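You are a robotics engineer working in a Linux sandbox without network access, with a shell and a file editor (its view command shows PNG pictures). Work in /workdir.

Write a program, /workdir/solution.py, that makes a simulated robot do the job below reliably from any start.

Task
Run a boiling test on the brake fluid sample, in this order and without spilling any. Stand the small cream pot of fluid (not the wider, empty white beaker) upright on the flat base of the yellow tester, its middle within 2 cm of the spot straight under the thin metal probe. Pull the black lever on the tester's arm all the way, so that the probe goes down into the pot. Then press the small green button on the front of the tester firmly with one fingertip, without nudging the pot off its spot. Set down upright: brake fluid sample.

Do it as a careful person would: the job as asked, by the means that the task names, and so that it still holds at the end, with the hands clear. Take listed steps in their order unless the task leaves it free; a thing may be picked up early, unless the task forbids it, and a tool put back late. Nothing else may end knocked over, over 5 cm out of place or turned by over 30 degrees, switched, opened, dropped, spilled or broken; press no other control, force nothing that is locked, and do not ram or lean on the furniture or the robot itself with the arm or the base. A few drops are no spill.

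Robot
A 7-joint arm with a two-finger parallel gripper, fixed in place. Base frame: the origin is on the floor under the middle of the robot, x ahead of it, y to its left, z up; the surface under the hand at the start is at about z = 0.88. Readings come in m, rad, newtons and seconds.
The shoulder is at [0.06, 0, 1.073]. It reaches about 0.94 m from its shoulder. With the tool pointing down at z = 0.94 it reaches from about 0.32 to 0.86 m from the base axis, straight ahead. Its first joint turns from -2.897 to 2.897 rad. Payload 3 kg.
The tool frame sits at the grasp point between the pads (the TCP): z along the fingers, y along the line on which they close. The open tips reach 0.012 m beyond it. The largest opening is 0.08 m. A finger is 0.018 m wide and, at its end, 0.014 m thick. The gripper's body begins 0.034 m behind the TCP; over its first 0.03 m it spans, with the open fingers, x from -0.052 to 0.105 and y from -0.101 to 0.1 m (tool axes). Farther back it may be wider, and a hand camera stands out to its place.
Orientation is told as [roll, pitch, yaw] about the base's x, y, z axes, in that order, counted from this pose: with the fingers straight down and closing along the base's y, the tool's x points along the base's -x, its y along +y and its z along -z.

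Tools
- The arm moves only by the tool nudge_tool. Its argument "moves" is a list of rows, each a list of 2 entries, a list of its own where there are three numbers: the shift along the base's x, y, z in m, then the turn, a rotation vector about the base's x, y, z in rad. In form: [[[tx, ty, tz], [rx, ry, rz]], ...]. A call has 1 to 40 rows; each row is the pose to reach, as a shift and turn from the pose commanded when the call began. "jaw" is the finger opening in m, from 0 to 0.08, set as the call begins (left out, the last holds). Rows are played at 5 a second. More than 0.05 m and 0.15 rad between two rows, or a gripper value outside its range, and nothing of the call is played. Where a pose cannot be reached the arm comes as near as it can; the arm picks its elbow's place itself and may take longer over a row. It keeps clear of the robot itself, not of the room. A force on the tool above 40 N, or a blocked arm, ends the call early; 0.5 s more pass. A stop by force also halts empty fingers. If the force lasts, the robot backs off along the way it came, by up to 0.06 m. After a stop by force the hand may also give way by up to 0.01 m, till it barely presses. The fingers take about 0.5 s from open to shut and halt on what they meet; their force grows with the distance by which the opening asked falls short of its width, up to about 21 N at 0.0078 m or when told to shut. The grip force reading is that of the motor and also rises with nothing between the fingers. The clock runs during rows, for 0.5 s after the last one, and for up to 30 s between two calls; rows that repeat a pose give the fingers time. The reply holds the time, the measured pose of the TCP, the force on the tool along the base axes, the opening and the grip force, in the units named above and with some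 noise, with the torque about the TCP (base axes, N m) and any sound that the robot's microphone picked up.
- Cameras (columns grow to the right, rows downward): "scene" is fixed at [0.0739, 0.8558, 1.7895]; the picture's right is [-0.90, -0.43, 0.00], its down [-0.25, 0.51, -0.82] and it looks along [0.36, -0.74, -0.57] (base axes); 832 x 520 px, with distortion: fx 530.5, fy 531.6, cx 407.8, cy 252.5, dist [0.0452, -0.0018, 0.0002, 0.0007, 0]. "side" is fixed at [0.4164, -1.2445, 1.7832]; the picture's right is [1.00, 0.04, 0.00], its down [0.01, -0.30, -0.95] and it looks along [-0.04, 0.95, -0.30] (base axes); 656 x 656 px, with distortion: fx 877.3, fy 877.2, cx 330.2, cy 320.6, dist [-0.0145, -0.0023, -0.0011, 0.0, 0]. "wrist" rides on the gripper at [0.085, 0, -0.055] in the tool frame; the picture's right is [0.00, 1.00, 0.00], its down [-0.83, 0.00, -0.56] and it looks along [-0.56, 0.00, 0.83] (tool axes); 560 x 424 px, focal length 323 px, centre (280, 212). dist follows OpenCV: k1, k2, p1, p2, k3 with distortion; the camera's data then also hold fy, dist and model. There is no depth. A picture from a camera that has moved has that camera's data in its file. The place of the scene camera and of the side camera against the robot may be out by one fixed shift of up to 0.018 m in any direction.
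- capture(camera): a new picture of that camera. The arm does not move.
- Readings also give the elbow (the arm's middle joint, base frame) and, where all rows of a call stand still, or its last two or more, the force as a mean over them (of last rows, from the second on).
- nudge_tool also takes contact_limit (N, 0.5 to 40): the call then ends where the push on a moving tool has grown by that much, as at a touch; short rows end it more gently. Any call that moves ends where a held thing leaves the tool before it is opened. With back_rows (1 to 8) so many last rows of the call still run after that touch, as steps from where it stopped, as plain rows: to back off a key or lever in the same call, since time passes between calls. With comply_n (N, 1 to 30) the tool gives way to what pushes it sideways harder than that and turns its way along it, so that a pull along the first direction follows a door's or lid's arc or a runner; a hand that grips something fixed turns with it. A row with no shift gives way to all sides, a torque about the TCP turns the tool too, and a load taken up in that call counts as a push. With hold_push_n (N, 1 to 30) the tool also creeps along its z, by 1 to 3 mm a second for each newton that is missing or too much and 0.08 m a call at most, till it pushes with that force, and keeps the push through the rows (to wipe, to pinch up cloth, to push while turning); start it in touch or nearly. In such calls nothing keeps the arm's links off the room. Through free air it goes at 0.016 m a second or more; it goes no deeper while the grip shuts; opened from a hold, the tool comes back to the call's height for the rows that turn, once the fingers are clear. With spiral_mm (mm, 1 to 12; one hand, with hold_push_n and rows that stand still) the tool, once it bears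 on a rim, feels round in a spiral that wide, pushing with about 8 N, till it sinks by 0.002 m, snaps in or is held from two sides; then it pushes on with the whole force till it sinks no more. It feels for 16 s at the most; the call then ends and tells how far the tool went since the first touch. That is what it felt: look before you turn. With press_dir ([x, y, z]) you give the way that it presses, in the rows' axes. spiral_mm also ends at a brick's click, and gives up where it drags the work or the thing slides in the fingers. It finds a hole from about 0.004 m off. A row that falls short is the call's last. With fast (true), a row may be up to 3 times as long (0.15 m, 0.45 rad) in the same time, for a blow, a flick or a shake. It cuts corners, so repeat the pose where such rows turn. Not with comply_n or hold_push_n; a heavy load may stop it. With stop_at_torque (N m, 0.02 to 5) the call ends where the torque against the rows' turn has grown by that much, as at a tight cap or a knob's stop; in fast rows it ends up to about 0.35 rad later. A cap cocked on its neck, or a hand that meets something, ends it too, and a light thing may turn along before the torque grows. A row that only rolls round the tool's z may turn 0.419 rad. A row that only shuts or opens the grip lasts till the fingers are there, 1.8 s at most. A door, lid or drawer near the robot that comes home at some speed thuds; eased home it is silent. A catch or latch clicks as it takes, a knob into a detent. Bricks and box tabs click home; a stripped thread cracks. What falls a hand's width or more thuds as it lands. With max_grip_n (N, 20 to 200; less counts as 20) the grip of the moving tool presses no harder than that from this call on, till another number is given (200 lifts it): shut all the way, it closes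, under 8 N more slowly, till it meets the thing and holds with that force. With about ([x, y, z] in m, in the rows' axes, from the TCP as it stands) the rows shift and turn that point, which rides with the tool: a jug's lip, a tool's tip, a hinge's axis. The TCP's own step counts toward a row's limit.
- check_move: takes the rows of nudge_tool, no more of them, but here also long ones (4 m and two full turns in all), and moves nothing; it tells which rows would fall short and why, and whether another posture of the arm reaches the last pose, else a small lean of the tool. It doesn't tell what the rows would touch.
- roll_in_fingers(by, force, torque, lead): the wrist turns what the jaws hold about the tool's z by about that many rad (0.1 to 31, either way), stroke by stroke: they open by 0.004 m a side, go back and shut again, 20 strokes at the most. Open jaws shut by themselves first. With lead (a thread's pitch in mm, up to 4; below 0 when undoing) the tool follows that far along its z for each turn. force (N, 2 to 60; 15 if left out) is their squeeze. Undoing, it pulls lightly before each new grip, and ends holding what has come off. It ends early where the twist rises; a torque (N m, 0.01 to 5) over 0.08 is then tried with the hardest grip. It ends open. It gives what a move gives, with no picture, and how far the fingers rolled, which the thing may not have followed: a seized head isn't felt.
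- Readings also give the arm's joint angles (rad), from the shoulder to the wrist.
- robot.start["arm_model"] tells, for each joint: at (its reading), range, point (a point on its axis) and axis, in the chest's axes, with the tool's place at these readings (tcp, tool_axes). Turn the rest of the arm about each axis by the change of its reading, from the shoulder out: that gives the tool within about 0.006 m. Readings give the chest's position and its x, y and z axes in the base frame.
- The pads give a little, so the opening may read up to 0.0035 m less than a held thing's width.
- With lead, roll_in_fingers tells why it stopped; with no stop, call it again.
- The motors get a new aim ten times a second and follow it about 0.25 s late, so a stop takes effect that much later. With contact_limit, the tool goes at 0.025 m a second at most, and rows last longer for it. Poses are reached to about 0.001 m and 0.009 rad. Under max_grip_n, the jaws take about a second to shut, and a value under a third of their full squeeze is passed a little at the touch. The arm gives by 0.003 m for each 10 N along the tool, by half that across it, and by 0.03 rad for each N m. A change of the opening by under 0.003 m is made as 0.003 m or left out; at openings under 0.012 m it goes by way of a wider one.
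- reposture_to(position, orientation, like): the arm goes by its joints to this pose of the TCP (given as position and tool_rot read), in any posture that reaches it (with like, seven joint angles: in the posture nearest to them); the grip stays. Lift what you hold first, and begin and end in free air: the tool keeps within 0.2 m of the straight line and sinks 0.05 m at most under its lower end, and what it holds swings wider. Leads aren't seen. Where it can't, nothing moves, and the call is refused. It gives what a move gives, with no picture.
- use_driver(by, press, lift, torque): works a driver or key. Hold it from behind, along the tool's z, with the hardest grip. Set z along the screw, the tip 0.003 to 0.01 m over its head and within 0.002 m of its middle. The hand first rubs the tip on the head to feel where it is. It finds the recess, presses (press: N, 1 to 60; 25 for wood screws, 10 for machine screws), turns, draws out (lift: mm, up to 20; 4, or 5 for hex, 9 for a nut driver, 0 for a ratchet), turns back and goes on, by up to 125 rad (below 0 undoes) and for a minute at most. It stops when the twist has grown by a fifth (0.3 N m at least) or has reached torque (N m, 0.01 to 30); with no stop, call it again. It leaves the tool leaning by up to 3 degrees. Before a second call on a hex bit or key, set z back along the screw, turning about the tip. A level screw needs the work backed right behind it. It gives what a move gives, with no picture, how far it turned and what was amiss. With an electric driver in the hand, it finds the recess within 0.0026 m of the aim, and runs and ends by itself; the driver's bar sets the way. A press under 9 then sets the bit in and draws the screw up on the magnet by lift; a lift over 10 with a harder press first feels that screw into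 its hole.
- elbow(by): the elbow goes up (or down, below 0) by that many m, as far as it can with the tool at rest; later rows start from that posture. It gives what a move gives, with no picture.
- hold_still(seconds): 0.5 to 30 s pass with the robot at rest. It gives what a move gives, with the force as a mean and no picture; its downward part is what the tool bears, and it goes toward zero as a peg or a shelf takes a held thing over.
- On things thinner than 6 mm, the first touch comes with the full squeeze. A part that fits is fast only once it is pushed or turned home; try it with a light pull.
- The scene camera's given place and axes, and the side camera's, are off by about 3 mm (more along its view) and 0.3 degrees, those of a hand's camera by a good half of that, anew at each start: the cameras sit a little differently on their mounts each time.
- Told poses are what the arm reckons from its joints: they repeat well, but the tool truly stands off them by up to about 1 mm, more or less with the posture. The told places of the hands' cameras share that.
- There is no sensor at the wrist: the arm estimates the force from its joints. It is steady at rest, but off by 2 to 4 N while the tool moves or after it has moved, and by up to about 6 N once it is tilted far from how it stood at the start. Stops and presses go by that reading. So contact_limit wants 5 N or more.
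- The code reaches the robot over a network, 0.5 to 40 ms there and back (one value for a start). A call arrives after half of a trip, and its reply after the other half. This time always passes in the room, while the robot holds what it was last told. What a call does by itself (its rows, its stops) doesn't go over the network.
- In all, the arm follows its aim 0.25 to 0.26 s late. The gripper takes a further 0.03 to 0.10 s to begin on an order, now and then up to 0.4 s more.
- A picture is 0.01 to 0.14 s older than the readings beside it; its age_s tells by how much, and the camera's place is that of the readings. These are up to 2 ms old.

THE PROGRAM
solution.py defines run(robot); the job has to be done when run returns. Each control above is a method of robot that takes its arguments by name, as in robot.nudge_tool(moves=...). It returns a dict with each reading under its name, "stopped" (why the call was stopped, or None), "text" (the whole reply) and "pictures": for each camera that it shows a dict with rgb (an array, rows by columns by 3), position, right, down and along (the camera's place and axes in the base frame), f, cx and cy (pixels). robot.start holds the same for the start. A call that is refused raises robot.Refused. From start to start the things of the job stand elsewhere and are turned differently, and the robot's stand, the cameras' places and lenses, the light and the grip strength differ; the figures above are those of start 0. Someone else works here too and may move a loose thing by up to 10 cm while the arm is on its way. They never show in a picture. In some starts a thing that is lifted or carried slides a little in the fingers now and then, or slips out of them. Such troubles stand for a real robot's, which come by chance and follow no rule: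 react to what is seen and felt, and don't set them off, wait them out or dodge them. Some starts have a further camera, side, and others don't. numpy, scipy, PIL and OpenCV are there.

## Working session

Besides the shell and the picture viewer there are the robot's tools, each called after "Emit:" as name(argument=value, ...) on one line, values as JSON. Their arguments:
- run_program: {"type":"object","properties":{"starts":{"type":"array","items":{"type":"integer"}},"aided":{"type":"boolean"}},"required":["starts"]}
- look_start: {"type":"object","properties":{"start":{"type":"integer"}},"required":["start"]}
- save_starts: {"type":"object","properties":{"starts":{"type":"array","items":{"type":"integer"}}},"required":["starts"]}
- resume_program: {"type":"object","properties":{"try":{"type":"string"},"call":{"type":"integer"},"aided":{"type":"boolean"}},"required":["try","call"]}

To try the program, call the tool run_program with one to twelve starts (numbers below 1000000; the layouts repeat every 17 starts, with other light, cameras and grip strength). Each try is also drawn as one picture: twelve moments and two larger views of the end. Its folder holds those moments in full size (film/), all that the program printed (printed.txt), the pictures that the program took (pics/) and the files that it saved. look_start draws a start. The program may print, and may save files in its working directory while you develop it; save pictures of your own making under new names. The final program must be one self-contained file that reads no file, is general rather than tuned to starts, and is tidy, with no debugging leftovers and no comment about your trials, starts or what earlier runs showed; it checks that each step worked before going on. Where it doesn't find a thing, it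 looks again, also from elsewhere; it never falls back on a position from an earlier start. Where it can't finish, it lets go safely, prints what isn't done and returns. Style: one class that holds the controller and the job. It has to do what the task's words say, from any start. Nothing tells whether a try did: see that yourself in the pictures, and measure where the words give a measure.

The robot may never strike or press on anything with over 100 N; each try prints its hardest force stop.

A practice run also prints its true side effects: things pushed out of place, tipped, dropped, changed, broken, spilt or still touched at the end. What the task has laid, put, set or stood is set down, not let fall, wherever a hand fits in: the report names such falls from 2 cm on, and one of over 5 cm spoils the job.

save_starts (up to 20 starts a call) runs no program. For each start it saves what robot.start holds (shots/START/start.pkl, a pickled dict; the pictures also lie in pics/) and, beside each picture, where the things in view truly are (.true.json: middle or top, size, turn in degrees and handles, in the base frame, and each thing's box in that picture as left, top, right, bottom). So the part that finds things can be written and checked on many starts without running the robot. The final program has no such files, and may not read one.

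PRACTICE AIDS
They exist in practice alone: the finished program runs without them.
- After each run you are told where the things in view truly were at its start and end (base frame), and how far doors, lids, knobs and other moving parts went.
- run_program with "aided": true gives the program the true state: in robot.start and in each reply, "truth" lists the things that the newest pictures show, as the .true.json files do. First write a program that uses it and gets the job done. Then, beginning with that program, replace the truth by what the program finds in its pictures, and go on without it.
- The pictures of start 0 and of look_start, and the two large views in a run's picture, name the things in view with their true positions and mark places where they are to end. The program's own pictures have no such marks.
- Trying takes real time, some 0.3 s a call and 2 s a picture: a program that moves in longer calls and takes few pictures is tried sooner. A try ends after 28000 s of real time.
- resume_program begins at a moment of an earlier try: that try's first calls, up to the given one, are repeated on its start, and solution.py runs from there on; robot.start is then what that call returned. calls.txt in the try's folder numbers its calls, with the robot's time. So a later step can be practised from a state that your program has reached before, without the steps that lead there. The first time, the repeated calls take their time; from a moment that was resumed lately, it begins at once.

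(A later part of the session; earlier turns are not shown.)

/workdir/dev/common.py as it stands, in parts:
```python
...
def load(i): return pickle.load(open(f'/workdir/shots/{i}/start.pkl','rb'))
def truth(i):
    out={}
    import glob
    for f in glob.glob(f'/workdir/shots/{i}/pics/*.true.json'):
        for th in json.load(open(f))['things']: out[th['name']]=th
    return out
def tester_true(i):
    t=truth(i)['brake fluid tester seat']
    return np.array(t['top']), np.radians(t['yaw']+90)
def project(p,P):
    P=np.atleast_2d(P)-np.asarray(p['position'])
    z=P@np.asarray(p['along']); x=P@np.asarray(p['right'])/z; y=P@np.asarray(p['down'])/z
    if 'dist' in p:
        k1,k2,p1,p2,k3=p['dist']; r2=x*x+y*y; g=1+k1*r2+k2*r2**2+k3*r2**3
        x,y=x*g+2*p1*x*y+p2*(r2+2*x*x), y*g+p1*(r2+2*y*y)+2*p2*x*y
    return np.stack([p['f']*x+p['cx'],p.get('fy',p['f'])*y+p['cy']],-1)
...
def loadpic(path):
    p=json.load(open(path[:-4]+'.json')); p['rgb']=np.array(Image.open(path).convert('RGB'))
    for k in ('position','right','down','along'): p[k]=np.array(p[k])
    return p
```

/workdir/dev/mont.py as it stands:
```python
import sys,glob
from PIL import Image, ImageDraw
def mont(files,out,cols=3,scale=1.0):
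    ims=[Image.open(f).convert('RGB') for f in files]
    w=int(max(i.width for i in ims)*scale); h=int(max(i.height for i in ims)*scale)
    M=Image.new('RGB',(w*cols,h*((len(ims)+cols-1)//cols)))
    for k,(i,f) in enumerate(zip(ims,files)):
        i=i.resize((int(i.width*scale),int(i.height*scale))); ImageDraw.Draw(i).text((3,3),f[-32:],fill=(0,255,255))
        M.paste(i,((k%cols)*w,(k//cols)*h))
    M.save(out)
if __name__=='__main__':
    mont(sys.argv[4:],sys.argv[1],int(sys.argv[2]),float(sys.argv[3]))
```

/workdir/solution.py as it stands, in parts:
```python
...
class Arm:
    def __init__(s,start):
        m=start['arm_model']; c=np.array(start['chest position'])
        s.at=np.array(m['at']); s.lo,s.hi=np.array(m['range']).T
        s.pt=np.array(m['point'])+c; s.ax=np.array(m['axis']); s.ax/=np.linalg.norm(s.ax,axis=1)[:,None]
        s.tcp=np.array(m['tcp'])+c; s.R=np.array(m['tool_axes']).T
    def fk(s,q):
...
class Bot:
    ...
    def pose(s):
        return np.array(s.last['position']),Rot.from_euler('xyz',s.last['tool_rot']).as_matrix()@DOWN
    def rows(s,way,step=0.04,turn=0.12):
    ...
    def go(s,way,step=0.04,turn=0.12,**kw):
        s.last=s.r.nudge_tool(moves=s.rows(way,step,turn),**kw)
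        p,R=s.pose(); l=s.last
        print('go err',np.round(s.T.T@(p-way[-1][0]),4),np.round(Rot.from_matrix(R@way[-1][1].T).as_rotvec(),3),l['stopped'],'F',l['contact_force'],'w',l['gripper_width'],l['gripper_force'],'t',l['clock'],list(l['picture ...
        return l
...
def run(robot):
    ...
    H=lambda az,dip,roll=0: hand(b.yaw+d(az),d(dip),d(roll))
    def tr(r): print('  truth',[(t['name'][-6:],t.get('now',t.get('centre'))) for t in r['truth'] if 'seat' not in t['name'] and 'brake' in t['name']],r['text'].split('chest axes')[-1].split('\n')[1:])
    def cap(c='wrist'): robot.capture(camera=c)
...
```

```bash
cd /workdir && head -19 runs/005_start0/printed.txt | sed "s/('le pot', \[0.58, 0.35, 0.99.\]), //"; python3 dev/mont.py /tmp/m.png 3 0.75 $(ls runs/005_start0/pics/*wrist.png | tail -n 9)
```

```text
go err [-0.0008 -0.0001  0.0001] [0.003 0.001 0.003] None F [-3.5, -4.1, -0.8] w 0.0218 20.9 t 38.8 []
  truth [(' lever', 0.0), ('button', -0.0), (' probe', 0.0)] []
go err [0.0019 0.0001 0.0022] [0.009 0.001 0.001] None F [5.8, -0.9, 2.9] w 0.0224 21.1 t 41.3 []
  truth [(' lever', 18.0), ('button', -0.0), (' probe', 0.0294)] []
go err [-0.0004 -0.0001  0.001 ] [ 0.002 -0.002  0.   ] None F [2.0, -0.3, 10.7] w 0.0221 20.5 t 44.8 []
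  truth [(' lever', 49.2), ('button', -0.0), (' probe', 0.08)] []
go err [-0.0009 -0.0001  0.0001] [-0.002 -0.004 -0.007] None F [-1.8, -0.6, 10.5] w 0.0221 21.5 t 47.3 []
  truth [(' lever', 69.6), ('button', -0.0), (' probe', 0.1132)] []
go err [-0.0007 -0.0003  0.    ] [ 0.002 -0.002 -0.002] None F [-3.9, -4.1, 11.0] w 0.0221 21.1 t 48.2 []
  truth [(' lever', 73.4), ('button', -0.0), (' probe', 0.1194)] []
go err [-0.0011 -0.0002  0.002 ] [-0.003  0.011  0.003] None F [-6.1, -4.8, 16.5] w 0.0221 20.9 t 48.9 []
  truth [(' lever', 74.5), ('button', -0.0), (' probe', 0.1212)] []
go err [-0.0014  0.      0.0057] [ 0.009 -0.014 -0.002] None F [-11.9, -6.4, 29.4] w 0.0231 20.8 t 49.6 []
  truth [(' lever', 74.6), ('button', -0.0), (' probe', 0.1213)] []
go err [-0.0001  0.      0.0001] [0.003 0.004 0.   ] None F [0.9, 0.2, 5.1] w 0.0597 0.1 t 51.7 []
  truth [(' lever', 74.5), ('button', -0.0), (' probe', 0.1212)] []
go err [ 0.0033  0.001  -0.0113] [-0.012  0.     0.003] None F [-1.3, 0.5, 4.6] w 0.0597 0.1 t 54.0 []
  truth [(' lever', 74.5), ('button', -0.0), (' probe', 0.1212)] []
go err [ 0.0004 -0.0003  0.0006] [-0.005 -0.005 -0.001] None F [1.1, 0.6, 2.1] w 0.0597 0.1 t 57.4 []
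```

View /tmp/m.png

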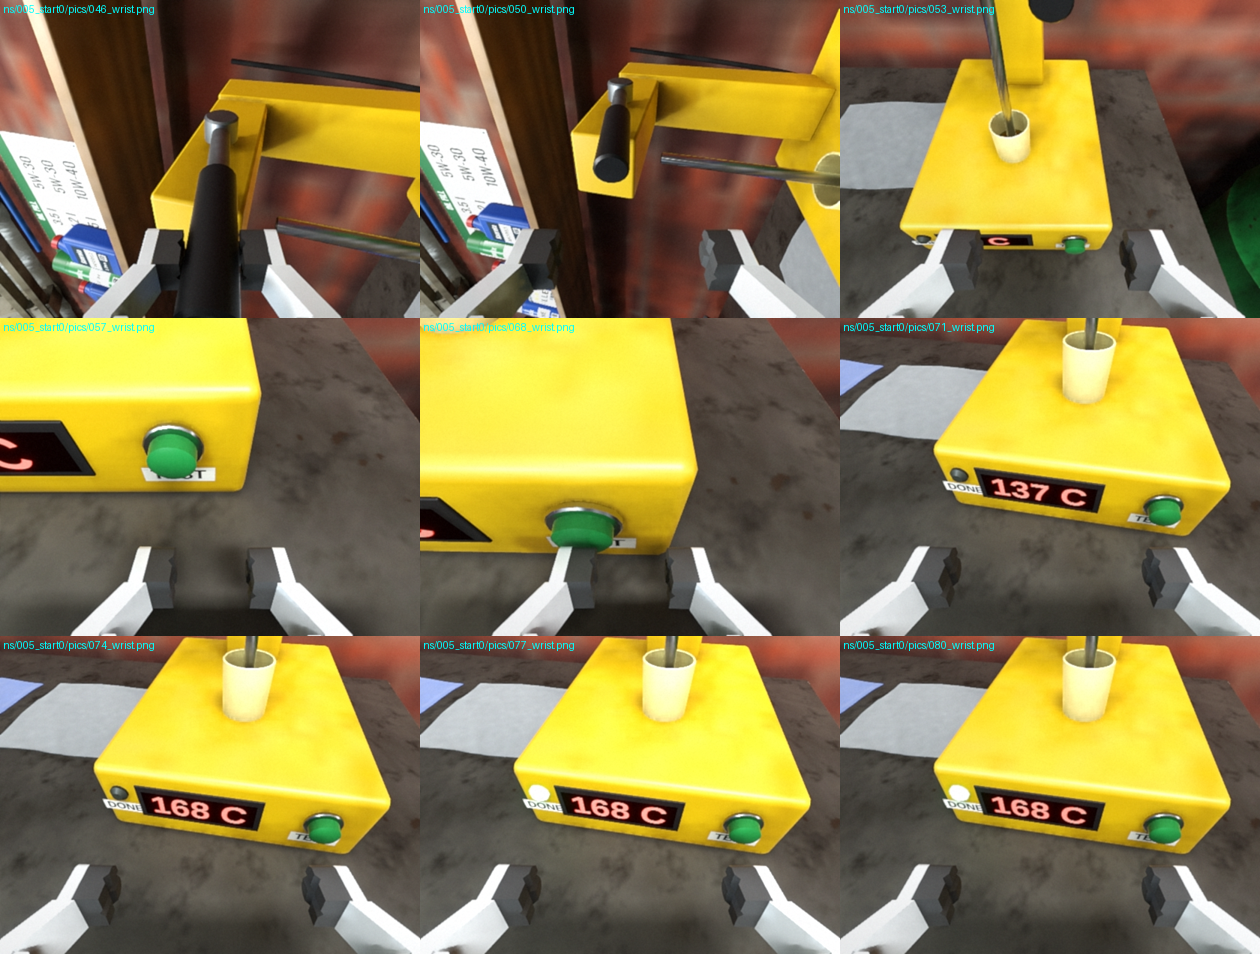

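Emit:
save_starts(starts=[17,18,19,20,21,22,23,24,25,26,27,28,29,30,31,32,33,34,35,36])

```text
shots/17: start.pkl, pics/000_scene.true.json, pics/000_wrist.true.json, pics/000_side.true.json
shots/18: start.pkl, pics/000_scene.true.json, pics/000_wrist.true.json, pics/000_side.true.json
shots/19: start.pkl, pics/000_scene.true.json, pics/000_wrist.true.json, pics/000_side.true.json
shots/20: start.pkl, pics/000_scene.true.json, pics/000_wrist.true.json, pics/000_side.true.json
shots/21: start.pkl, pics/000_scene.true.json, pics/000_wrist.true.json, pics/000_side.true.json
shots/22: start.pkl, pics/000_scene.true.json, pics/000_wrist.true.json, pics/000_side.true.json
shots/23: start.pkl, pics/000_scene.true.json, pics/000_wrist.true.json, pics/000_side.true.json
shots/24: start.pkl, pics/000_scene.true.json, pics/000_wrist.true.json, pics/000_side.true.json
shots/25: start.pkl, pics/000_scene.true.json, pics/000_wrist.true.json, pics/000_side.true.json
shots/26: start.pkl, pics/000_scene.true.json, pics/000_wrist.true.json, pics/000_side.true.json
shots/27: start.pkl, pics/000_scene.true.json, pics/000_wrist.true.json, pics/000_side.true.json
shots/28: start.pkl, pics/000_scene.true.json, pics/000_wrist.true.json, pics/000_side.true.json
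shots/29: start.pkl, pics/000_scene.true.json, pics/000_wrist.true.json, pics/000_side.true.json
shots/30: start.pkl, pics/000_scene.true.json, pics/000_wrist.true.json, pics/000_side.true.json
shots/31: start.pkl, pics/000_scene.true.json, pics/000_wrist.true.json, pics/000_side.true.json
shots/32: start.pkl, pics/000_scene.true.json, pics/000_wrist.true.json, pics/000_side.true.json
shots/33: start.pkl, pics/000_scene.true.json, pics/000_wrist.true.json, pics/000_side.true.json
shots/34: start.pkl, pics/000_scene.true.json, pics/000_wrist.true.json, pics/000_side.true.json
shots/35: start.pkl, pics/000_scene.true.json, pics/000_wrist.true.json, pics/000_side.true.json
shots/36: start.pkl, pics/000_scene.true.json, pics/000_wrist.true.json, pics/000_side.true.json
```

Emit:
save_starts(starts=[37,38,39,40,41,42,43,44,45,46,47,48,49,50,51,52,53,54,55,56])

```text
shots/37: start.pkl, pics/000_scene.true.json, pics/000_wrist.true.json, pics/000_side.true.json
shots/38: start.pkl, pics/000_scene.true.json, pics/000_wrist.true.json, pics/000_side.true.json
shots/39: start.pkl, pics/000_scene.true.json, pics/000_wrist.true.json, pics/000_side.true.json
shots/40: start.pkl, pics/000_scene.true.json, pics/000_wrist.true.json, pics/000_side.true.json
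shots/41: start.pkl, pics/000_scene.true.json, pics/000_wrist.true.json, pics/000_side.true.json
shots/42: start.pkl, pics/000_scene.true.json, pics/000_wrist.true.json, pics/000_side.true.json
shots/43: start.pkl, pics/000_scene.true.json, pics/000_wrist.true.json, pics/000_side.true.json
shots/44: start.pkl, pics/000_scene.true.json, pics/000_wrist.true.json, pics/000_side.true.json
shots/45: start.pkl, pics/000_scene.true.json, pics/000_wrist.true.json, pics/000_side.true.json
shots/46: start.pkl, pics/000_scene.true.json, pics/000_wrist.true.json, pics/000_side.true.json
shots/47: start.pkl, pics/000_scene.true.json, pics/000_wrist.true.json, pics/000_side.true.json
shots/48: start.pkl, pics/000_scene.true.json, pics/000_wrist.true.json, pics/000_side.true.json
shots/49: start.pkl, pics/000_scene.true.json, pics/000_wrist.true.json, pics/000_side.true.json
shots/50: start.pkl, pics/000_scene.true.json, pics/000_wrist.true.json, pics/000_side.true.json
shots/51: start.pkl, pics/000_scene.true.json, pics/000_wrist.true.json, pics/000_side.true.json
shots/52: start.pkl, pics/000_scene.true.json, pics/000_wrist.true.json, pics/000_side.true.json
shots/53: start.pkl, pics/000_scene.true.json, pics/000_wrist.true.json, pics/000_side.true.json
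shots/54: start.pkl, pics/000_scene.true.json, pics/000_wrist.true.json, pics/000_side.true.json
shots/55: start.pkl, pics/000_scene.true.json, pics/000_wrist.true.json, pics/000_side.true.json
shots/56: start.pkl, pics/000_scene.true.json, pics/000_wrist.true.json, pics/000_side.true.json
```

```bash
cd /workdir && python3 -c "
import sys; sys.path.insert(0,'dev')
from common import *
for i in (0,17,34,51,12,29,46,15,32,49):
    s=load(i); t=truth(i); print(i,s['position'],t['brake fluid sample pot']['centre'],tester_true(i),list(s['pictures']),s['pictures']['scene']['position'],s['pictures']['scene']['f'])
print([i for i in range(57) if 'side' not in load(i)['pictures']])
ims=[]
for i in range(57):
    p=load(i)['pictures']['wrist']; c=project(p,truth(i)['brake fluid sample pot']['centre'])[0]
    ims.append(cv2.warpAffine(p['rgb'],np.array([[1.2,0,60-1.2*c[0]],[0,1.2,50-1.2*c[1]]]),(170,120)))
Image.fromarray(np.vstack([np.hstack(ims[k*8:k*8+8]) for k in range(7)])).save('/tmp/m.png')
"
```

```text
0 [0.2306, 0.2448, 1.5043] [0.37, 0.343, 0.908] (array([0.58, 0.35, 0.97]), np.float64(0.0)) ['scene', 'wrist', 'side'] [0.0739 0.8558 1.7895] 530.5
17 [0.1717, 0.2885, 1.4806] [0.37, 0.343, 0.908] (array([0.58, 0.35, 0.97]), np.float64(0.0)) ['scene', 'wrist', 'side'] [ 0.478  -0.3593  1.8263] 624.7
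34 [0.1706, 0.2891, 1.4801] [0.37, 0.343, 0.908] (array([0.58, 0.35, 0.97]), np.float64(0.0)) ['scene', 'wrist', 'side'] [0.0533 0.9385 1.6623] 502.7
51 [0.185, 0.2801, 1.4802] [0.37, 0.343, 0.908] (array([0.58, 0.35, 0.97]), np.float64(0.0)) ['scene', 'wrist', 'side'] [-0.0386  0.8471  1.7185] 508.7
12 [0.1303, 0.3088, 1.5079] [0.534, 0.35, 0.908] (array([0.5 , 0.58, 0.97]), np.float64(1.5707963267948966)) ['scene', 'wrist', 'side'] [0.872  0.0304 1.8709] 519.3
29 [0.0875, 0.3247, 1.4806] [0.534, 0.35, 0.908] (array([0.5 , 0.58, 0.97]), np.float64(1.5707963267948966)) ['scene', 'wrist', 'side'] [-0.3175  0.5357  1.8447] 663.0
46 [0.2415, 0.2334, 1.4805] [0.534, 0.35, 0.908] (array([0.5 , 0.58, 0.97]), np.float64(1.5707963267948966)) ['scene', 'wrist', 'side'] [1.213  0.7028 2.1102] 706.6
15 [0.0448, 0.3332, 1.4803] [0.366, 0.53, 0.908] (array([0.58, 0.35, 0.97]), np.float64(0.0)) ['scene', 'wrist', 'side'] [ 0.4939 -0.1426  1.9606] 706.6
32 [0.3321, 0.0509, 1.4804] [0.366, 0.53, 0.908] (array([0.58, 0.35, 0.97]), np.float64(0.0)) ['scene', 'wrist', 'side'] [-0.2354  0.6965  1.7096] 455.6
49 [0.0912, 0.3235, 1.4803] [0.366, 0.53, 0.908] (array([0.58, 0.35, 0.97]), np.float64(0.0)) ['scene', 'wrist', 'side'] [0.4982 1.0069 1.774 ] 457.6
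[]
```

View /tmp/m.png

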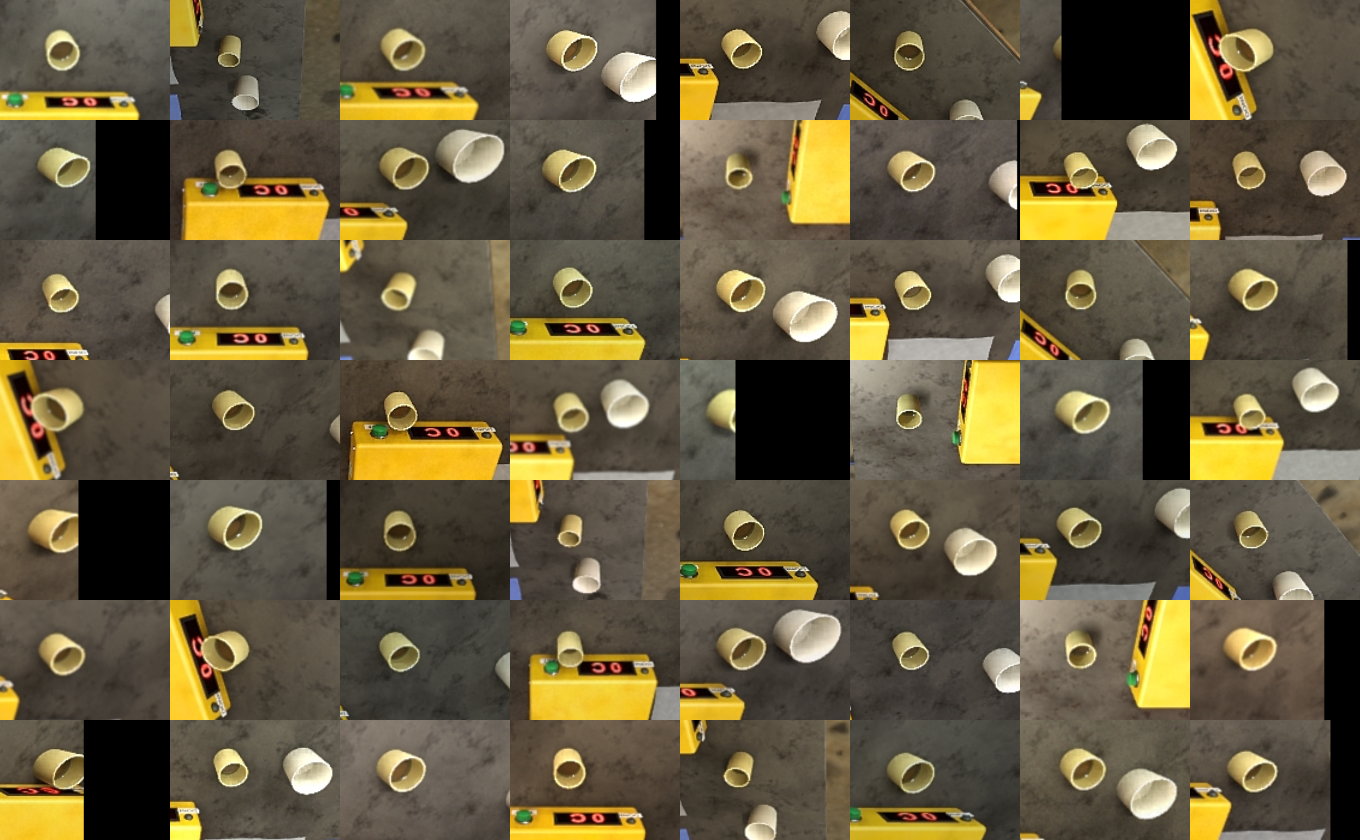

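```bash
cd /workdir && cat > dev/per.py <<'EOF'
import itertools
import cv2
import numpy as np
from scipy.optimize import least_squares
from scipy.spatial.transform import Rotation
BENCH_Z=0.88
BASE = np.array([[-0.12, -0.13, 0.0], [0.24, 0.13, 0.09]])
COLUMN = np.array([[0.15, -0.04, 0.09], [0.22, 0.04, 0.38]])
BEAM = np.array([[-0.03, -0.035, 0.32], [0.15, 0.035, 0.38]])
def pose(position=(0,0,0), turn=(0,0,0)):
    m=np.eye(4); m[:3,:3]=Rotation.from_rotvec(turn).as_matrix(); m[:3,3]=position; return m
def apply(m,p): return np.asarray(p)@m[:3,:3].T+m[:3,3]
def project(pic, points):
    rel = (np.asarray(points) - pic["position"]) @ np.array([pic["right"], pic["down"], pic["along"]]).T
    xy = rel[..., :2] / np.maximum(rel[..., 2:], 0.01)
    if "dist" in pic:
        r2 = np.minimum((xy ** 2).sum(-1, keepdims=True), 2.0)
        xy = xy * (1 + pic["dist"][0] * r2 + pic["dist"][1] * r2 ** 2)
    return xy * [pic["f"], pic.get("fy", pic["f"])] + [pic["cx"], pic["cy"]]
def sample(image, pixels):
    flat = pixels.reshape(1,-1,2).astype(np.float32)
    image=image.astype(np.float32)
    parts=[cv2.remap(image, flat[:, i:i+30000], None, cv2.INTER_LINEAR, borderValue=(np.nan,)*3)[0] for i in range(0, flat.shape[1], 30000)]
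    return np.concatenate(parts).reshape(pixels.shape[:-1]+image.shape[2:])
def yellowness(rgb):
    r,g,b=np.moveaxis(np.asarray(rgb,np.float32),-1,0)
    return (np.minimum(r,1.3*g)-b)/(np.maximum(r,g)+15)
def climb(score, x, steps, rounds):
    x=np.array(x,float); moves=np.array(list(itertools.product(*[(0,-s,s) if s else (0,) for s in steps])))
    for _ in range(rounds):
        for _ in range(10):
            s=score(x+moves); k=int(np.argmax(s)); x=x+moves[k]
            if k==0: break
        moves=moves/2
    return s[k],x
def frame(p): return pose((p[0],p[1],BENCH_Z),(0,0,p[2]))
def rough(pics):
    views=[]; seeds=[]
    for pic in pics:
        mask=(yellowness(cv2.blur(pic['rgb'],(3,3))[::4,::4])>0.62).astype(np.uint8)
        n,lab,st,cen=cv2.connectedComponentsWithStats(mask)
        if n<2 or st[1:,4].max()<100: continue
        k=1+np.argmax(st[1:,4]); c,r=cen[k]*4
        d=pic['along']+pic['right']*(c-pic['cx'])/pic['f']+pic['down']*(r-pic['cy'])/pic['f']
        seeds.append(pic['position']+d*(BENCH_Z+0.12-pic['position'][2])/d[2]); views.append((pic,mask))
    corners=np.array([list(itertools.product(*b.T)) for b in (BASE,COLUMN,BEAM)])-[0.07,0,0]
    def overlap(p):
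        tot=0
        for pic,mask in views:
            m=np.zeros_like(mask)
            for c in project(pic,apply(frame(p),corners)):
                cv2.fillConvexPoly(m,cv2.convexHull(np.round(c).astype(np.int32)),1,shift=2)
            tot+=np.count_nonzero(m&mask)/np.count_nonzero(m|mask)
        return tot/len(views)
    g=sorted(([*s[:2],y] for s in seeds for y in np.arange(0,6.28,0.35)),key=overlap)[-6:]
    s,p=max((climb(lambda P:[overlap(p) for p in P],x,(0.03,0.03,0.16),4) for x in g),key=lambda t:t[0])
    return s,frame(p)@pose((-0.07,0,0))
def outline(eye,boxes):
    pts,nrm=[],[]
    for box,rnd in boxes:
        core=box+[[rnd],[-rnd]]
        for a,b,c in ((0,1,2),(1,2,0),(2,0,1)):
            for i,j in itertools.product((0,1),repeat=2):
                t=np.arange(core[0,a]+0.005,core[1,a]-0.004,0.008)
                p=np.zeros((len(t),3)); p[:,a]=t; p[:,b]=core[i,b]; p[:,c]=core[j,c]
                n=np.cross(np.eye(3)[a],eye-p[0]); n*=np.sign(n[b])*(2*i-1)/np.linalg.norm(n)
                if n[c]*(2*j-1)>0:
                    pts.append(p+rnd*n); nrm.append(np.tile(n,(len(t),1)))
    return np.vstack(pts),np.vstack(nrm)
def fine(pics,F,boxes=((BASE,0.008),(COLUMN,0.004),(BEAM,0.004)),dbg=False):
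    for reach in (0.03,0.015,0.006,0.006):
        P,N,D=[],[],[]
        offs=np.linspace(-reach,reach,41)
        for pic in pics:
            p,n=outline(apply(np.linalg.inv(F),pic['position']),boxes)
            rgb=sample(cv2.GaussianBlur(pic['rgb'],(0,0),0.8),project(pic,apply(F,p[:,None]+n[:,None]*offs[:,None])))
            y=yellowness(rgb); ok=(y[:,0]>0.6)&(y[:,-1]<0.4)
            fall=np.maximum(-np.diff(rgb[ok,:,1]-rgb[ok,:,2]),1e-3)**4
            D.append(fall@((offs[1:]+offs[:-1])/2)/fall.sum(1)); P.append(p[ok]); N.append(n[ok])
        P,N,D=np.vstack(P),np.vstack(N),np.concatenate(D)
        A=np.column_stack([N[:,:2],np.cross(P,N)[:,2]])
        fit=least_squares(lambda x:A@x-D,np.zeros(3),loss='cauchy',f_scale=reach/4)
        F=F@pose((*fit.x[:2],0),(0,0,fit.x[2]))
    if dbg: return F,P,N,-fit.fun
    return F,len(D),np.mean(np.abs(fit.fun)<0.003)
def rim_score(pic,centres,radius,n=24):
    a=np.arange(n)*2*np.pi/n; ring=np.column_stack([np.cos(a),np.sin(a),0*a])
    gap=0.001+1.5*np.linalg.norm(centres.mean(0)-pic['position'])/pic['f']
    im=cv2.GaussianBlur(pic['rgb'].astype(np.float32),(0,0),0.5)
    inner,rim,outer=(sample(im,project(pic,centres[:,None]+r*ring)) for r in (radius-gap,radius,radius+gap))
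    s=sum(np.tanh((rim-side).max(-1)/30) for side in (inner,outer))/2
    return np.nansum(s,1)/np.maximum(np.isfinite(s).sum(1),0.7*n)
EOF
cat > dev/t2.py <<'EOF'
import sys,time,glob; sys.path.insert(0,'dev')
from common import load,truth,tester_true,loadpic
from per import *
np.set_printoptions(precision=4,suppress=True,linewidth=150)
E=[]
for i in range(57):
    s=load(i); o,y=tester_true(i); T=frame([o[0],o[1],y]); t=time.time()
    sc,F=rough([s['pictures'][c] for c in ('scene',)]); e=np.linalg.inv(T)@F
    sc2,F2=rough([s['pictures'][c] for c in ('scene','wrist')]); e2=np.linalg.inv(T)@F2
    G,n,inl=fine([s['pictures']['wrist']],F); g=np.linalg.inv(T)@G
    E.append([sc,*e[:2,3],np.arctan2(e[1,0],e[0,0]),sc2,*e2[:2,3],np.arctan2(e2[1,0],e2[0,0]),*g[:2,3],g[1,0],n,inl,time.time()-t])
E=np.array(E); print(E.min(0)); print(E.max(0)); print(np.median(E,0)); print(E.std(0))
pics=[loadpic(f) for f in sorted(glob.glob('runs/003_start14/pics/*wrist.png'))]
F,P,N,r=fine(pics,frame([.53,.55,0]),dbg=True); print(F[:2,3],F[1,0])
import collections
g=collections.defaultdict(list)
for p,n,x in zip(P,N,r):
    part='base' if p[2]<0.0905 else 'col' if p[0]>0.1499 else 'beam'
    if p[2]<0.009: part='foot'
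    k=np.argmax(abs(n)); g[part,'uvz'[k],int(np.sign(n[k]))].append(x)
for k in sorted(g): print(k,len(g[k]),round(np.median(g[k])*1000,1),round(np.std(g[k])*1000,1))
for f,c in (('003',[.37,.343,.935]),('005',[.37,.343,.935]),('007',[.37,.343,.935]),('024',[.58,.35,1.025]),('026',[.58,.35,1.025])):
    p=loadpic(f'runs/004_start0/pics/{f}_wrist.png')
    print(f,[(r,)+tuple(np.round(v,4) for v in climb(lambda C:rim_score(p,C,r,48),c,(.002,.002,.002),4)) for r in (0.024,0.025)])
EOF
python3 dev/t2.py
```

```text
[ 0.2743 -0.0144 -0.1768 -2.3578  0.5217 -0.0076 -0.0143 -3.1232 -0.0077 -0.2586 -1.     19.      0.6757  0.2447]
[  0.9374   0.1792   0.1519   3.14     0.8884   0.1284   0.0956   0.0668   0.1743   0.1302   1.     193.       1.       0.3962]
[  0.869    0.001    0.0003  -0.02     0.8174   0.0028  -0.0023   0.       0.      -0.0016   0.0006 151.       0.981    0.337 ]
[ 0.1184  0.0352  0.042   0.8563  0.0882  0.0243  0.0139  0.6147  0.0349  0.0461  0.3938 56.4236  0.0623  0.028 ]
[0.5287 0.5492] -0.0028266802134635518
('base', 'u', -1) 64 -0.2 1.2
('base', 'u', 1) 22 -0.3 0.3
('base', 'v', -1) 244 -0.1 0.6
('base', 'v', 1) 322 -0.4 0.7
('base', 'z', 1) 160 -0.3 0.6
('beam', 'u', -1) 32 -0.9 0.7
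('beam', 'v', -1) 27 -0.0 0.5
('beam', 'v', 1) 23 -0.1 1.8
('beam', 'z', -1) 23 0.1 0.5
('beam', 'z', 1) 43 0.4 0.9
('col', 'u', -1) 11 0.3 0.2
('col', 'v', -1) 154 0.1 0.6
('col', 'v', 1) 48 0.2 1.1
('col', 'z', 1) 45 0.2 0.5
('foot', 'u', -1) 63 -0.8 1.2
('foot', 'v', -1) 95 -0.9 0.8
('foot', 'v', 1) 41 -0.5 1.5Traceback (most recent call last):
  File "/workdir/dev/t2.py", line 23, in <module>
    p=loadpic(f'runs/004_start0/pics/{f}_wrist.png')
  File "/workdir/dev/common.py", line 27, in loadpic
    p=json.load(open(path[:-4]+'.json')); p['rgb']=np.array(Image.open(path).convert('RGB'))
                ~~~~^^^^^^^^^^^^^^^^^^^
FileNotFoundError: [Errno 2] No such file or directory: 'runs/004_start0/pics/003_wrist.json'
```

```bash
cd /workdir && python3 - <<'EOF'
s=open('dev/per.py').read()
s=s.replace("""    g=sorted(([*s[:2],y] for s in seeds for y in np.arange(0,6.28,0.35)),key=overlap)[-6:]
    s,p=max((climb(lambda P:[overlap(p) for p in P],x,(0.03,0.03,0.16),4) for x in g),key=lambda t:t[0])""",
"""    g=[max(([*s[:2],y] for s in seeds),key=overlap) for y in np.arange(12)*np.pi/6]
    s,p=max((climb(lambda P:[overlap(p) for p in P],x,(0.04,0.04,0.2),4) for x in g),key=lambda t:t[0])""")
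open('dev/per.py','w').write(s)
s=open('dev/t2.py').read()
s=s.replace("'003',","'002',").replace("for k in sorted(g): print","for k in []: print")
s=s.replace("E=np.array(E);","E=np.array(E); [print(i,e) for i,e in enumerate(E) if abs(e[3])>0.12 or abs(e[7])>0.12 or abs(e[8:10]).max()>0.006];")
open('dev/t2.py','w').write(s)
EOF
ls runs/004_start0/pics/00*wrist.png; python3 dev/t2.py
```

```text
runs/004_start0/pics/000_wrist.png
runs/004_start0/pics/002_wrist.png
runs/004_start0/pics/005_wrist.png
runs/004_start0/pics/007_wrist.png
2 [ 0.7779 -0.0013 -0.1694  1.1736  0.6523  0.0038 -0.0043  0.0014  0.0162 -0.2586  0.9988 27.      1.      0.7108]
8 [  0.8866   0.0012  -0.0037  -0.0222   0.7547   0.0012  -0.0036  -0.0236  -0.0067   0.0003   0.0009 175.       0.9771   0.4719]
15 [  0.7493   0.1766  -0.0134   3.093    0.7574   0.0067  -0.0066   0.0236   0.1743  -0.0061   0.0026 103.       0.8252   0.6399]
16 [ 0.8964  0.0009  0.0068 -0.0514  0.8713  0.0091 -0.0022  0.      0.008  -0.0006 -0.0122 86.      0.9651  0.5206]
18 [ 0.8442  0.0028  0.0077 -0.0486  0.814   0.0077  0.001  -0.025   0.0183 -0.0005 -0.0017 45.      1.      0.5361]
19 [ 0.3906  0.0196 -0.0299  1.0486  0.5215 -0.0003 -0.0091  0.0694  0.017  -0.051   0.8494 25.      0.6     0.5436]
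30 [ 0.8205  0.006  -0.1156  1.5472  0.7151  0.0027 -0.0007  0.0014  0.0117 -0.1105  1.     59.      1.      0.4592]
36 [ 0.7204 -0.0065  0.1189 -1.4722  0.6396  0.0059 -0.0027  0.025   0.017   0.1308 -0.9988 30.      1.      0.7803]
37 [  0.8535   0.1219  -0.0075  -3.1388   0.8543   0.1269  -0.0043  -3.093    0.1172  -0.0053   0.0049 106.       0.934    0.9572]
38 [  0.8956   0.0009   0.007   -0.0722   0.8204   0.0058  -0.0014  -0.0236  -0.0061  -0.0058   0.0092 162.       0.9753   0.9445]
39 [ 0.2741  0.1395  0.1537 -2.3034  0.5379  0.0058  0.0044  0.0118  0.1668  0.1077 -0.5473 28.      0.8214  0.8958]
40 [ 0.8963 -0.0017  0.0003 -0.0542  0.8665  0.0019 -0.0056  0.0278  0.007  -0.0001 -0.0134 86.      0.9651  0.9684]
41 [ 0.8841  0.0129 -0.0092 -0.0264  0.8627  0.0129 -0.0092 -0.0264  0.0475 -0.0001 -0.0023 33.      1.      0.8041]
46 [ 0.7184  0.0597  0.0054 -1.1708  0.7211  0.007  -0.0089 -0.0014  0.0673 -0.0204 -0.8805 16.      0.875   0.6688]
47 [ 0.6923  0.0167 -0.1118  1.5486  0.7055  0.0038 -0.0086  0.05    0.0383 -0.1158  1.     42.      0.9524  0.4987]
49 [  0.648    0.0012  -0.0012  -0.0014   0.5973  -0.001   -0.0007   0.025   -0.0077  -0.0019   0.0008 190.       0.9632   0.6754]
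51 [  0.8731  -0.0024   0.0169  -0.0236   0.848    0.0025  -0.0008   0.025   -0.0062  -0.0045  -0.002  192.       0.9896   0.6529]
53 [ 0.7197 -0.0071  0.1012 -1.4458  0.6725  0.0124  0.1006 -1.5694  0.0137  0.1086 -1.     63.      0.7937  0.7002]
54 [ 0.671   0.0052 -0.0221 -1.275   0.6295  0.0029 -0.0029  0.025   0.0071  0.0105 -1.     70.      0.9143  0.5813]
56 [ 0.6864  0.0109  0.0017  1.534   0.6355  0.1276  0.0024 -3.0548  0.0081  0.0004  0.9919 30.      0.7667  0.5229]
[ 0.2741 -0.017  -0.1694 -3.1388  0.5215 -0.0088 -0.0133 -3.093  -0.0077 -0.2586 -1.     16.      0.6     0.4592]
[  0.9297   0.1766   0.1537   3.093    0.8879   0.1276   0.1006   0.0694   0.1743   0.1308   1.     193.       1.       0.972 ]
[  0.868    0.0001   0.0003  -0.025    0.8183   0.0029  -0.0022   0.0014   0.      -0.0016   0.0006 151.       0.9825   0.584 ]
[ 0.1179  0.0344  0.0436  0.8543  0.0875  0.0234  0.0144  0.5993  0.0361  0.0487  0.3923 57.0024  0.0697  0.1561]
[0.5287 0.5492] -0.0028266802134635518
002 [(0.024, np.float64(0.9827), array([0.3675, 0.3433, 0.936 ])), (0.025, np.float64(0.991), array([0.368 , 0.3432, 0.9315]))]
005 [(0.024, np.float64(0.9925), array([0.3658, 0.343 , 0.9392])), (0.025, np.float64(0.9922), array([0.3688, 0.343 , 0.9328]))]
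007 [(0.024, np.float64(0.9954), array([0.368 , 0.343 , 0.9365])), (0.025, np.float64(0.9946), array([0.3688, 0.343 , 0.933 ]))]
024 [(0.024, np.float64(0.9962), array([0.5775, 0.3507, 1.0265])), (0.025, np.float64(0.9955), array([0.5785, 0.3507, 1.023 ]))]
026 [(0.024, np.float64(0.9888), array([0.575 , 0.3502, 1.0273])), (0.025, np.float64(0.9882), array([0.5788, 0.3502, 1.0227]))]
```

```bash
cd /workdir && cat > dev/main.py <<'EOF'
"""Boiling test on a brake fluid sample: seat the pot, pull the lever, press the button.

Poses are 4x4 matrices. Unless said otherwise, they and all points are in the tester's frame:
the origin is on the bench straight under the probe, x runs from the tester's front to its
back, y to the left of someone who faces it, z up.
"""
import itertools

import cv2
import numpy as np
from scipy.optimize import least_squares
from scipy.spatial.transform import Rotation

BENCH_Z = 0.88
UP = np.array([0.0, 0.0, 1.0])

# The tester and its surroundings; a box is its lowest and its highest corner.
BASE = np.array([[-0.12, -0.13, 0.0], [0.24, 0.13, 0.09]])
COLUMN = np.array([[0.15, -0.04, 0.09], [0.22, 0.04, 0.38]])
BEAM = np.array([[-0.03, -0.035, 0.32], [0.15, 0.035, 0.38]])
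FIXTURES = {
    "bench": np.array([[-0.37, -0.31, -0.06], [0.34, 2.0, 0.0]]),
    "shelf": np.array([[0.10, -0.31, 0.56], [0.34, 2.0, 0.9]]),
    "base": BASE,
    "column": COLUMN,
    "beam": BEAM,
    "probe": np.array([[-0.006, -0.006, 0.217], [0.006, 0.006, 0.417]]),
    "button": np.array([[-0.136, -0.099, 0.041], [-0.12, -0.071, 0.069]]),
    "panel": np.array([[-0.125, -0.03, 0.025], [-0.12, 0.115, 0.075]]),
}
SEAT = np.array([0.0, 0.0, 0.09])
REGRASP_SPOTS = np.array([[-0.07, -0.06, 0.09], [-0.07, 0.06, 0.09]])
BUTTON = np.array([-0.136, -0.085, 0.055])
LAMP = np.array([-0.124, 0.105, 0.06])
PIVOT = np.array([0.04, -0.052, 0.35])
LEVER_RISE = np.radians(63.4)  # of the lever at rest, above the level
LEVER_TRAVEL = np.radians(75)
LEVER_LENGTH, LEVER_GRIP, LEVER_CLEAR = 0.14, 0.118, 0.19  # distances from the pivot
HANDLE_RADIUS = 0.0125

# The cups: radius of the middle of the rim, and height.
POT_RADIUS, POT_HEIGHT = 0.0245, 0.055
BEAKER_RADIUS, BEAKER_HEIGHT = 0.0335, 0.06
RIM_SEEN = 0.55  # least rim score of a cup
SEAT_TOLERANCE = 0.01

# The hand in the tool frame: palm, its thick middle, the box on its back, the wrist's ear.
HAND_BOXES = np.array([
    [[-0.022, -0.103, -0.108], [0.022, 0.103, -0.034]],
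    [[-0.032, -0.05, -0.108], [0.032, 0.05, -0.05]],
    [[-0.052, -0.017, -0.083], [-0.03, 0.017, -0.045]],
    [[-0.035, 0.03, -0.14], [0.035, 0.095, -0.108]],
])
# Spheres (x, y, z, radius): the camera, then the wrist.
HAND_SPHERES = np.array([[0.092, 0, -0.066, 0.018]] + [[0, 0, -z, 0.048] for z in (0.13, 0.16, 0.19, 0.22, 0.25)])
OPEN, PRESS_JAW = 0.08, 0.036
FINGER_THICKNESS, FINGER_REACH = 0.014, 0.012
PAD_AHEAD = 0.003  # the pads' middle beyond the TCP
GRIP_HEIGHT = 0.042  # of the pads' middle over the pot's foot
LOW_DIP = np.radians(20)  # the camera stays short of the probe, the hand's back above the base

JOINT_MARGIN = 0.1
ATTEMPTS = 3


def pose(position=(0, 0, 0), turn=(0, 0, 0)):
    """The pose with this position and rotation vector."""
    matrix = np.eye(4)
    matrix[:3, :3] = Rotation.from_rotvec(turn).as_matrix()
    matrix[:3, 3] = position
    return matrix


def hand_pose(position, heading, dip, roll=0.0):
    """The tool pointing along a heading and dipped under the level; with no roll its camera is on top."""
    return pose(position, heading * UP) @ pose(turn=(0, np.pi / 2 + dip, 0)) @ pose(turn=(np.pi + roll) * UP)


def apply(matrix, points):
    return np.asarray(points) @ matrix[:3, :3].T + matrix[:3, 3]


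def difference(start, end):
    """The shift and the rotation vector that take one pose to another."""
    return end[:3, 3] - start[:3, 3], Rotation.from_matrix(end[:3, :3] @ start[:3, :3].T).as_rotvec()


def subdivide(path, step, turn_step=0.12):
    """Evenly spaced poses along a path, without its first."""
    poses = []
    for start, end in zip(path, path[1:]):
        shift, turn = difference(start, end)
        count = int(np.ceil(max(np.linalg.norm(shift) / step, np.linalg.norm(turn) / turn_step, 1)))
        for part in np.arange(1, count + 1) / count:
            between = pose(turn=part * turn) @ start
            between[:3, 3] = start[:3, 3] + part * shift
            poses.append(between)
    return poses


def grid(low, high, step):
    """Points that fill a box."""
    axes = [np.linspace(a, b, int(np.ceil((b - a) / step)) + 1) for a, b in zip(low, high)]
    return np.stack(np.meshgrid(*axes), -1).reshape(-1, len(axes))


def box_distance(points, box):
    """Distance of points from a box, below zero inside it."""
    beyond = np.maximum(box[0] - points, points - box[1])
    return np.linalg.norm(np.maximum(beyond, 0), axis=-1) + np.minimum(beyond.max(-1), 0)


def cylinder_distance(points, foot, axis, radius, length):
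    along = (points - foot) @ axis
    across = np.linalg.norm(points - foot - along[..., None] * axis, axis=-1)
    return box_distance(np.stack([across, along], -1), np.array([[-radius, 0], [radius, length]]))


def climb(score, start, steps, halvings=4):
    """Pattern search for the peak of a function that scores many points at once: (score, point)."""
    best = np.array(start, float)
    moves = np.array(list(itertools.product(*[(0, -step, step) if step else (0,) for step in steps])))
    for _ in range(halvings):
        for _ in range(10):
            scores = score(best + moves)
            index = int(np.argmax(scores))
            best = best + moves[index]
            if index == 0:
                break
        moves = moves / 2
    return scores[index], best


def yellowness(rgb):
    """About 0.8 on the tester's paint, 0.4 on cream and 0 on grey."""
    red, green, blue = np.moveaxis(np.asarray(rgb, np.float32), -1, 0)
    return (np.minimum(red, 1.3 * green) - blue) / (np.maximum(red, green) + 15)


class BoilingTest:
    """Controls the arm and does the job. A step that cannot be done raises RuntimeError."""

    def __init__(self, robot):
        self.robot = robot
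        self.state = robot.start
        self.frame = np.eye(4)  # the tester's frame in the base frame
        self.aim = self.measured()  # the commanded pose, in the base frame
        self.jaw = OPEN
        self.pot = None  # the middle of its foot, while it stands at a known place
        self.beaker = None
        self.held_rim = None  # the middle of the pot's rim in the tool frame, while it is held
        self.lever = 0.0

        model = robot.start["arm_model"]
        chest = pose(robot.start["chest position"])
        chest[:3, :3] = np.transpose(robot.start["chest axes"])
        tool = pose(model["tcp"])
        tool[:3, :3] = np.transpose(model["tool_axes"])
        self.model_tool = chest @ tool
        self.model_joints = np.array(model["at"])
        self.model_points = apply(chest, model["point"])
        self.model_axes = np.array(model["axis"]) @ chest[:3, :3].T
        self.low, self.high = np.transpose(model["range"])
        filled = [(grid(*box, 0.01), box) for box in HAND_BOXES]
        self.hand_points = np.vstack([points[box_distance(points, box) > -1e-6] for points, box in filled])

    # ---- The job

    def run(self):
        steps = [
            ("find the tester", self.find_tester),
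            ("stand the pot under the probe", self.seat_pot),
            ("pull the lever", self.pull_lever),
            ("press the button", self.press_button),
            ("see the test through", self.await_result),
        ]
        for index, (_, step) in enumerate(steps):
            try:
                step()
            except (RuntimeError, self.robot.Refused) as trouble:
                print(f"Stopped: {trouble}. Not done: {'; '.join(name for name, _ in steps[index:])}.")
                self.let_go()
                return
        print("Done: the pot stands under the lowered probe and the test has run.")

    def find_tester(self):
        """Fix the tester's frame: roughly from the height of the start, then from close by."""
        hints = [spot for spot in map(self.yellow_spot, self.robot.start["pictures"].values()) if spot is not None]
        bearings = [np.arctan2(spot[1], spot[0]) for spot in hints] + [0.0, 0.8, 1.6, -0.8, -1.6]
        for bearing in bearings:
            self.swing_to(bearing)
            if self.recognise_tester(self.look()):
                break
        else:
            raise RuntimeError("the tester is not to be seen")
        pictures = [self.view_from((-0.3, 0.0, 0.42), 40), self.view_from((-0.18, 0.0, 0.25), 40)]
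        if not self.fit_tester(pictures):
            raise RuntimeError("the tester's outline is not clear")

    def seat_pot(self):
        """Carry the pot until it is seen standing under the probe."""
        for _ in range(3 * ATTEMPTS):
            if self.pot is None:
                self.survey()
            if self.pot_seated():
                return
            grasp, hover, place = self.approach(self.carry_plans())
            if self.pick_pot(grasp, hover) and self.carry_pot(hover, place):
                self.set_pot_down(place)
        if not self.pot_seated():
            raise RuntimeError("the pot does not stand under the probe")

    def pot_seated(self):
        return self.pot is not None and np.linalg.norm(self.pot - SEAT) < SEAT_TOLERANCE

    def pick_pot(self, grasp, hover):
        """From above the pot, take hold of it, unless it is no longer where the plan has it."""
        planned, self.pot = self.pot, None
        seen = self.pot_near(self.look(), planned)
        if seen is None or np.linalg.norm(seen - planned) > 0.01:
            return False
        grasp, hover = (pose(seen - planned) @ stage for stage in (grasp, hover))
        if self.move([hover, grasp], step=0.005, contact_limit=6):
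            between = self.pot_near(self.look(), seen)
            if between is not None and np.linalg.norm(between - seen) < 0.005:
                if abs(self.grip(0.0) - 2 * POT_RADIUS) < 0.006:
                    self.held_rim = apply(np.linalg.inv(self.measured()), between + POT_HEIGHT * UP)
                    return True
        self.grip(OPEN)
        self.travel([hover], step=0.015)
        return False

    def carry_pot(self, hover, place):
        """Bring the held pot to just above its place, allowing for any sliding in the fingers."""
        middle = apply(place, (0, 0, PAD_AHEAD)) - GRIP_HEIGHT * UP
        ahead = np.cross(UP, place[:3, 1])
        allowance = np.zeros(3)
        for stage in self.carry_path(hover, place):
            if not self.move([pose(allowance) @ stage], step=0.012, turn_step=0.06) or not self.track_held_pot():
                self.let_go()
                return False
            allowance = middle - (apply(place, self.held_rim) - POT_HEIGHT * UP)
            allowance -= max(allowance @ ahead, 0) * ahead  # the camera has no room nearer to the probe
        self.travel([pose(allowance) @ stage], step=0.005)
        return True

    def set_pot_down(self, place):
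        """Lower the pot till the base bears it, let go, draw back and see where it stands."""
        foot = apply(self.measured(), self.held_rim) - POT_HEIGHT * UP
        self.lower(foot[2] - SEAT[2] + 0.012, step=0.001)
        self.grip(OPEN)
        self.held_rim = None
        back = np.cross(place[:3, 1], UP)
        self.travel([pose(0.05 * back + 0.04 * UP - 0.02 * place[:3, 2]) @ self.commanded()], step=0.012)
        self.pot = self.pot_near(self.look(), np.array([*foot[:2], SEAT[2]]))

    def pull_lever(self):
        """Take the lever by its end and swing it down to its stop."""
        for _ in range(ATTEMPTS):
            hold = self.approach(self.lever_plans())
            if self.move([self.lever_pose(self.lever, LEVER_GRIP, hold)], step=0.005, contact_limit=8):
                if abs(self.grip(0.0) - 2 * HANDLE_RADIUS) < 0.007:
                    self.swing_lever(hold)
                    self.lever = self.hand_lever_angle()
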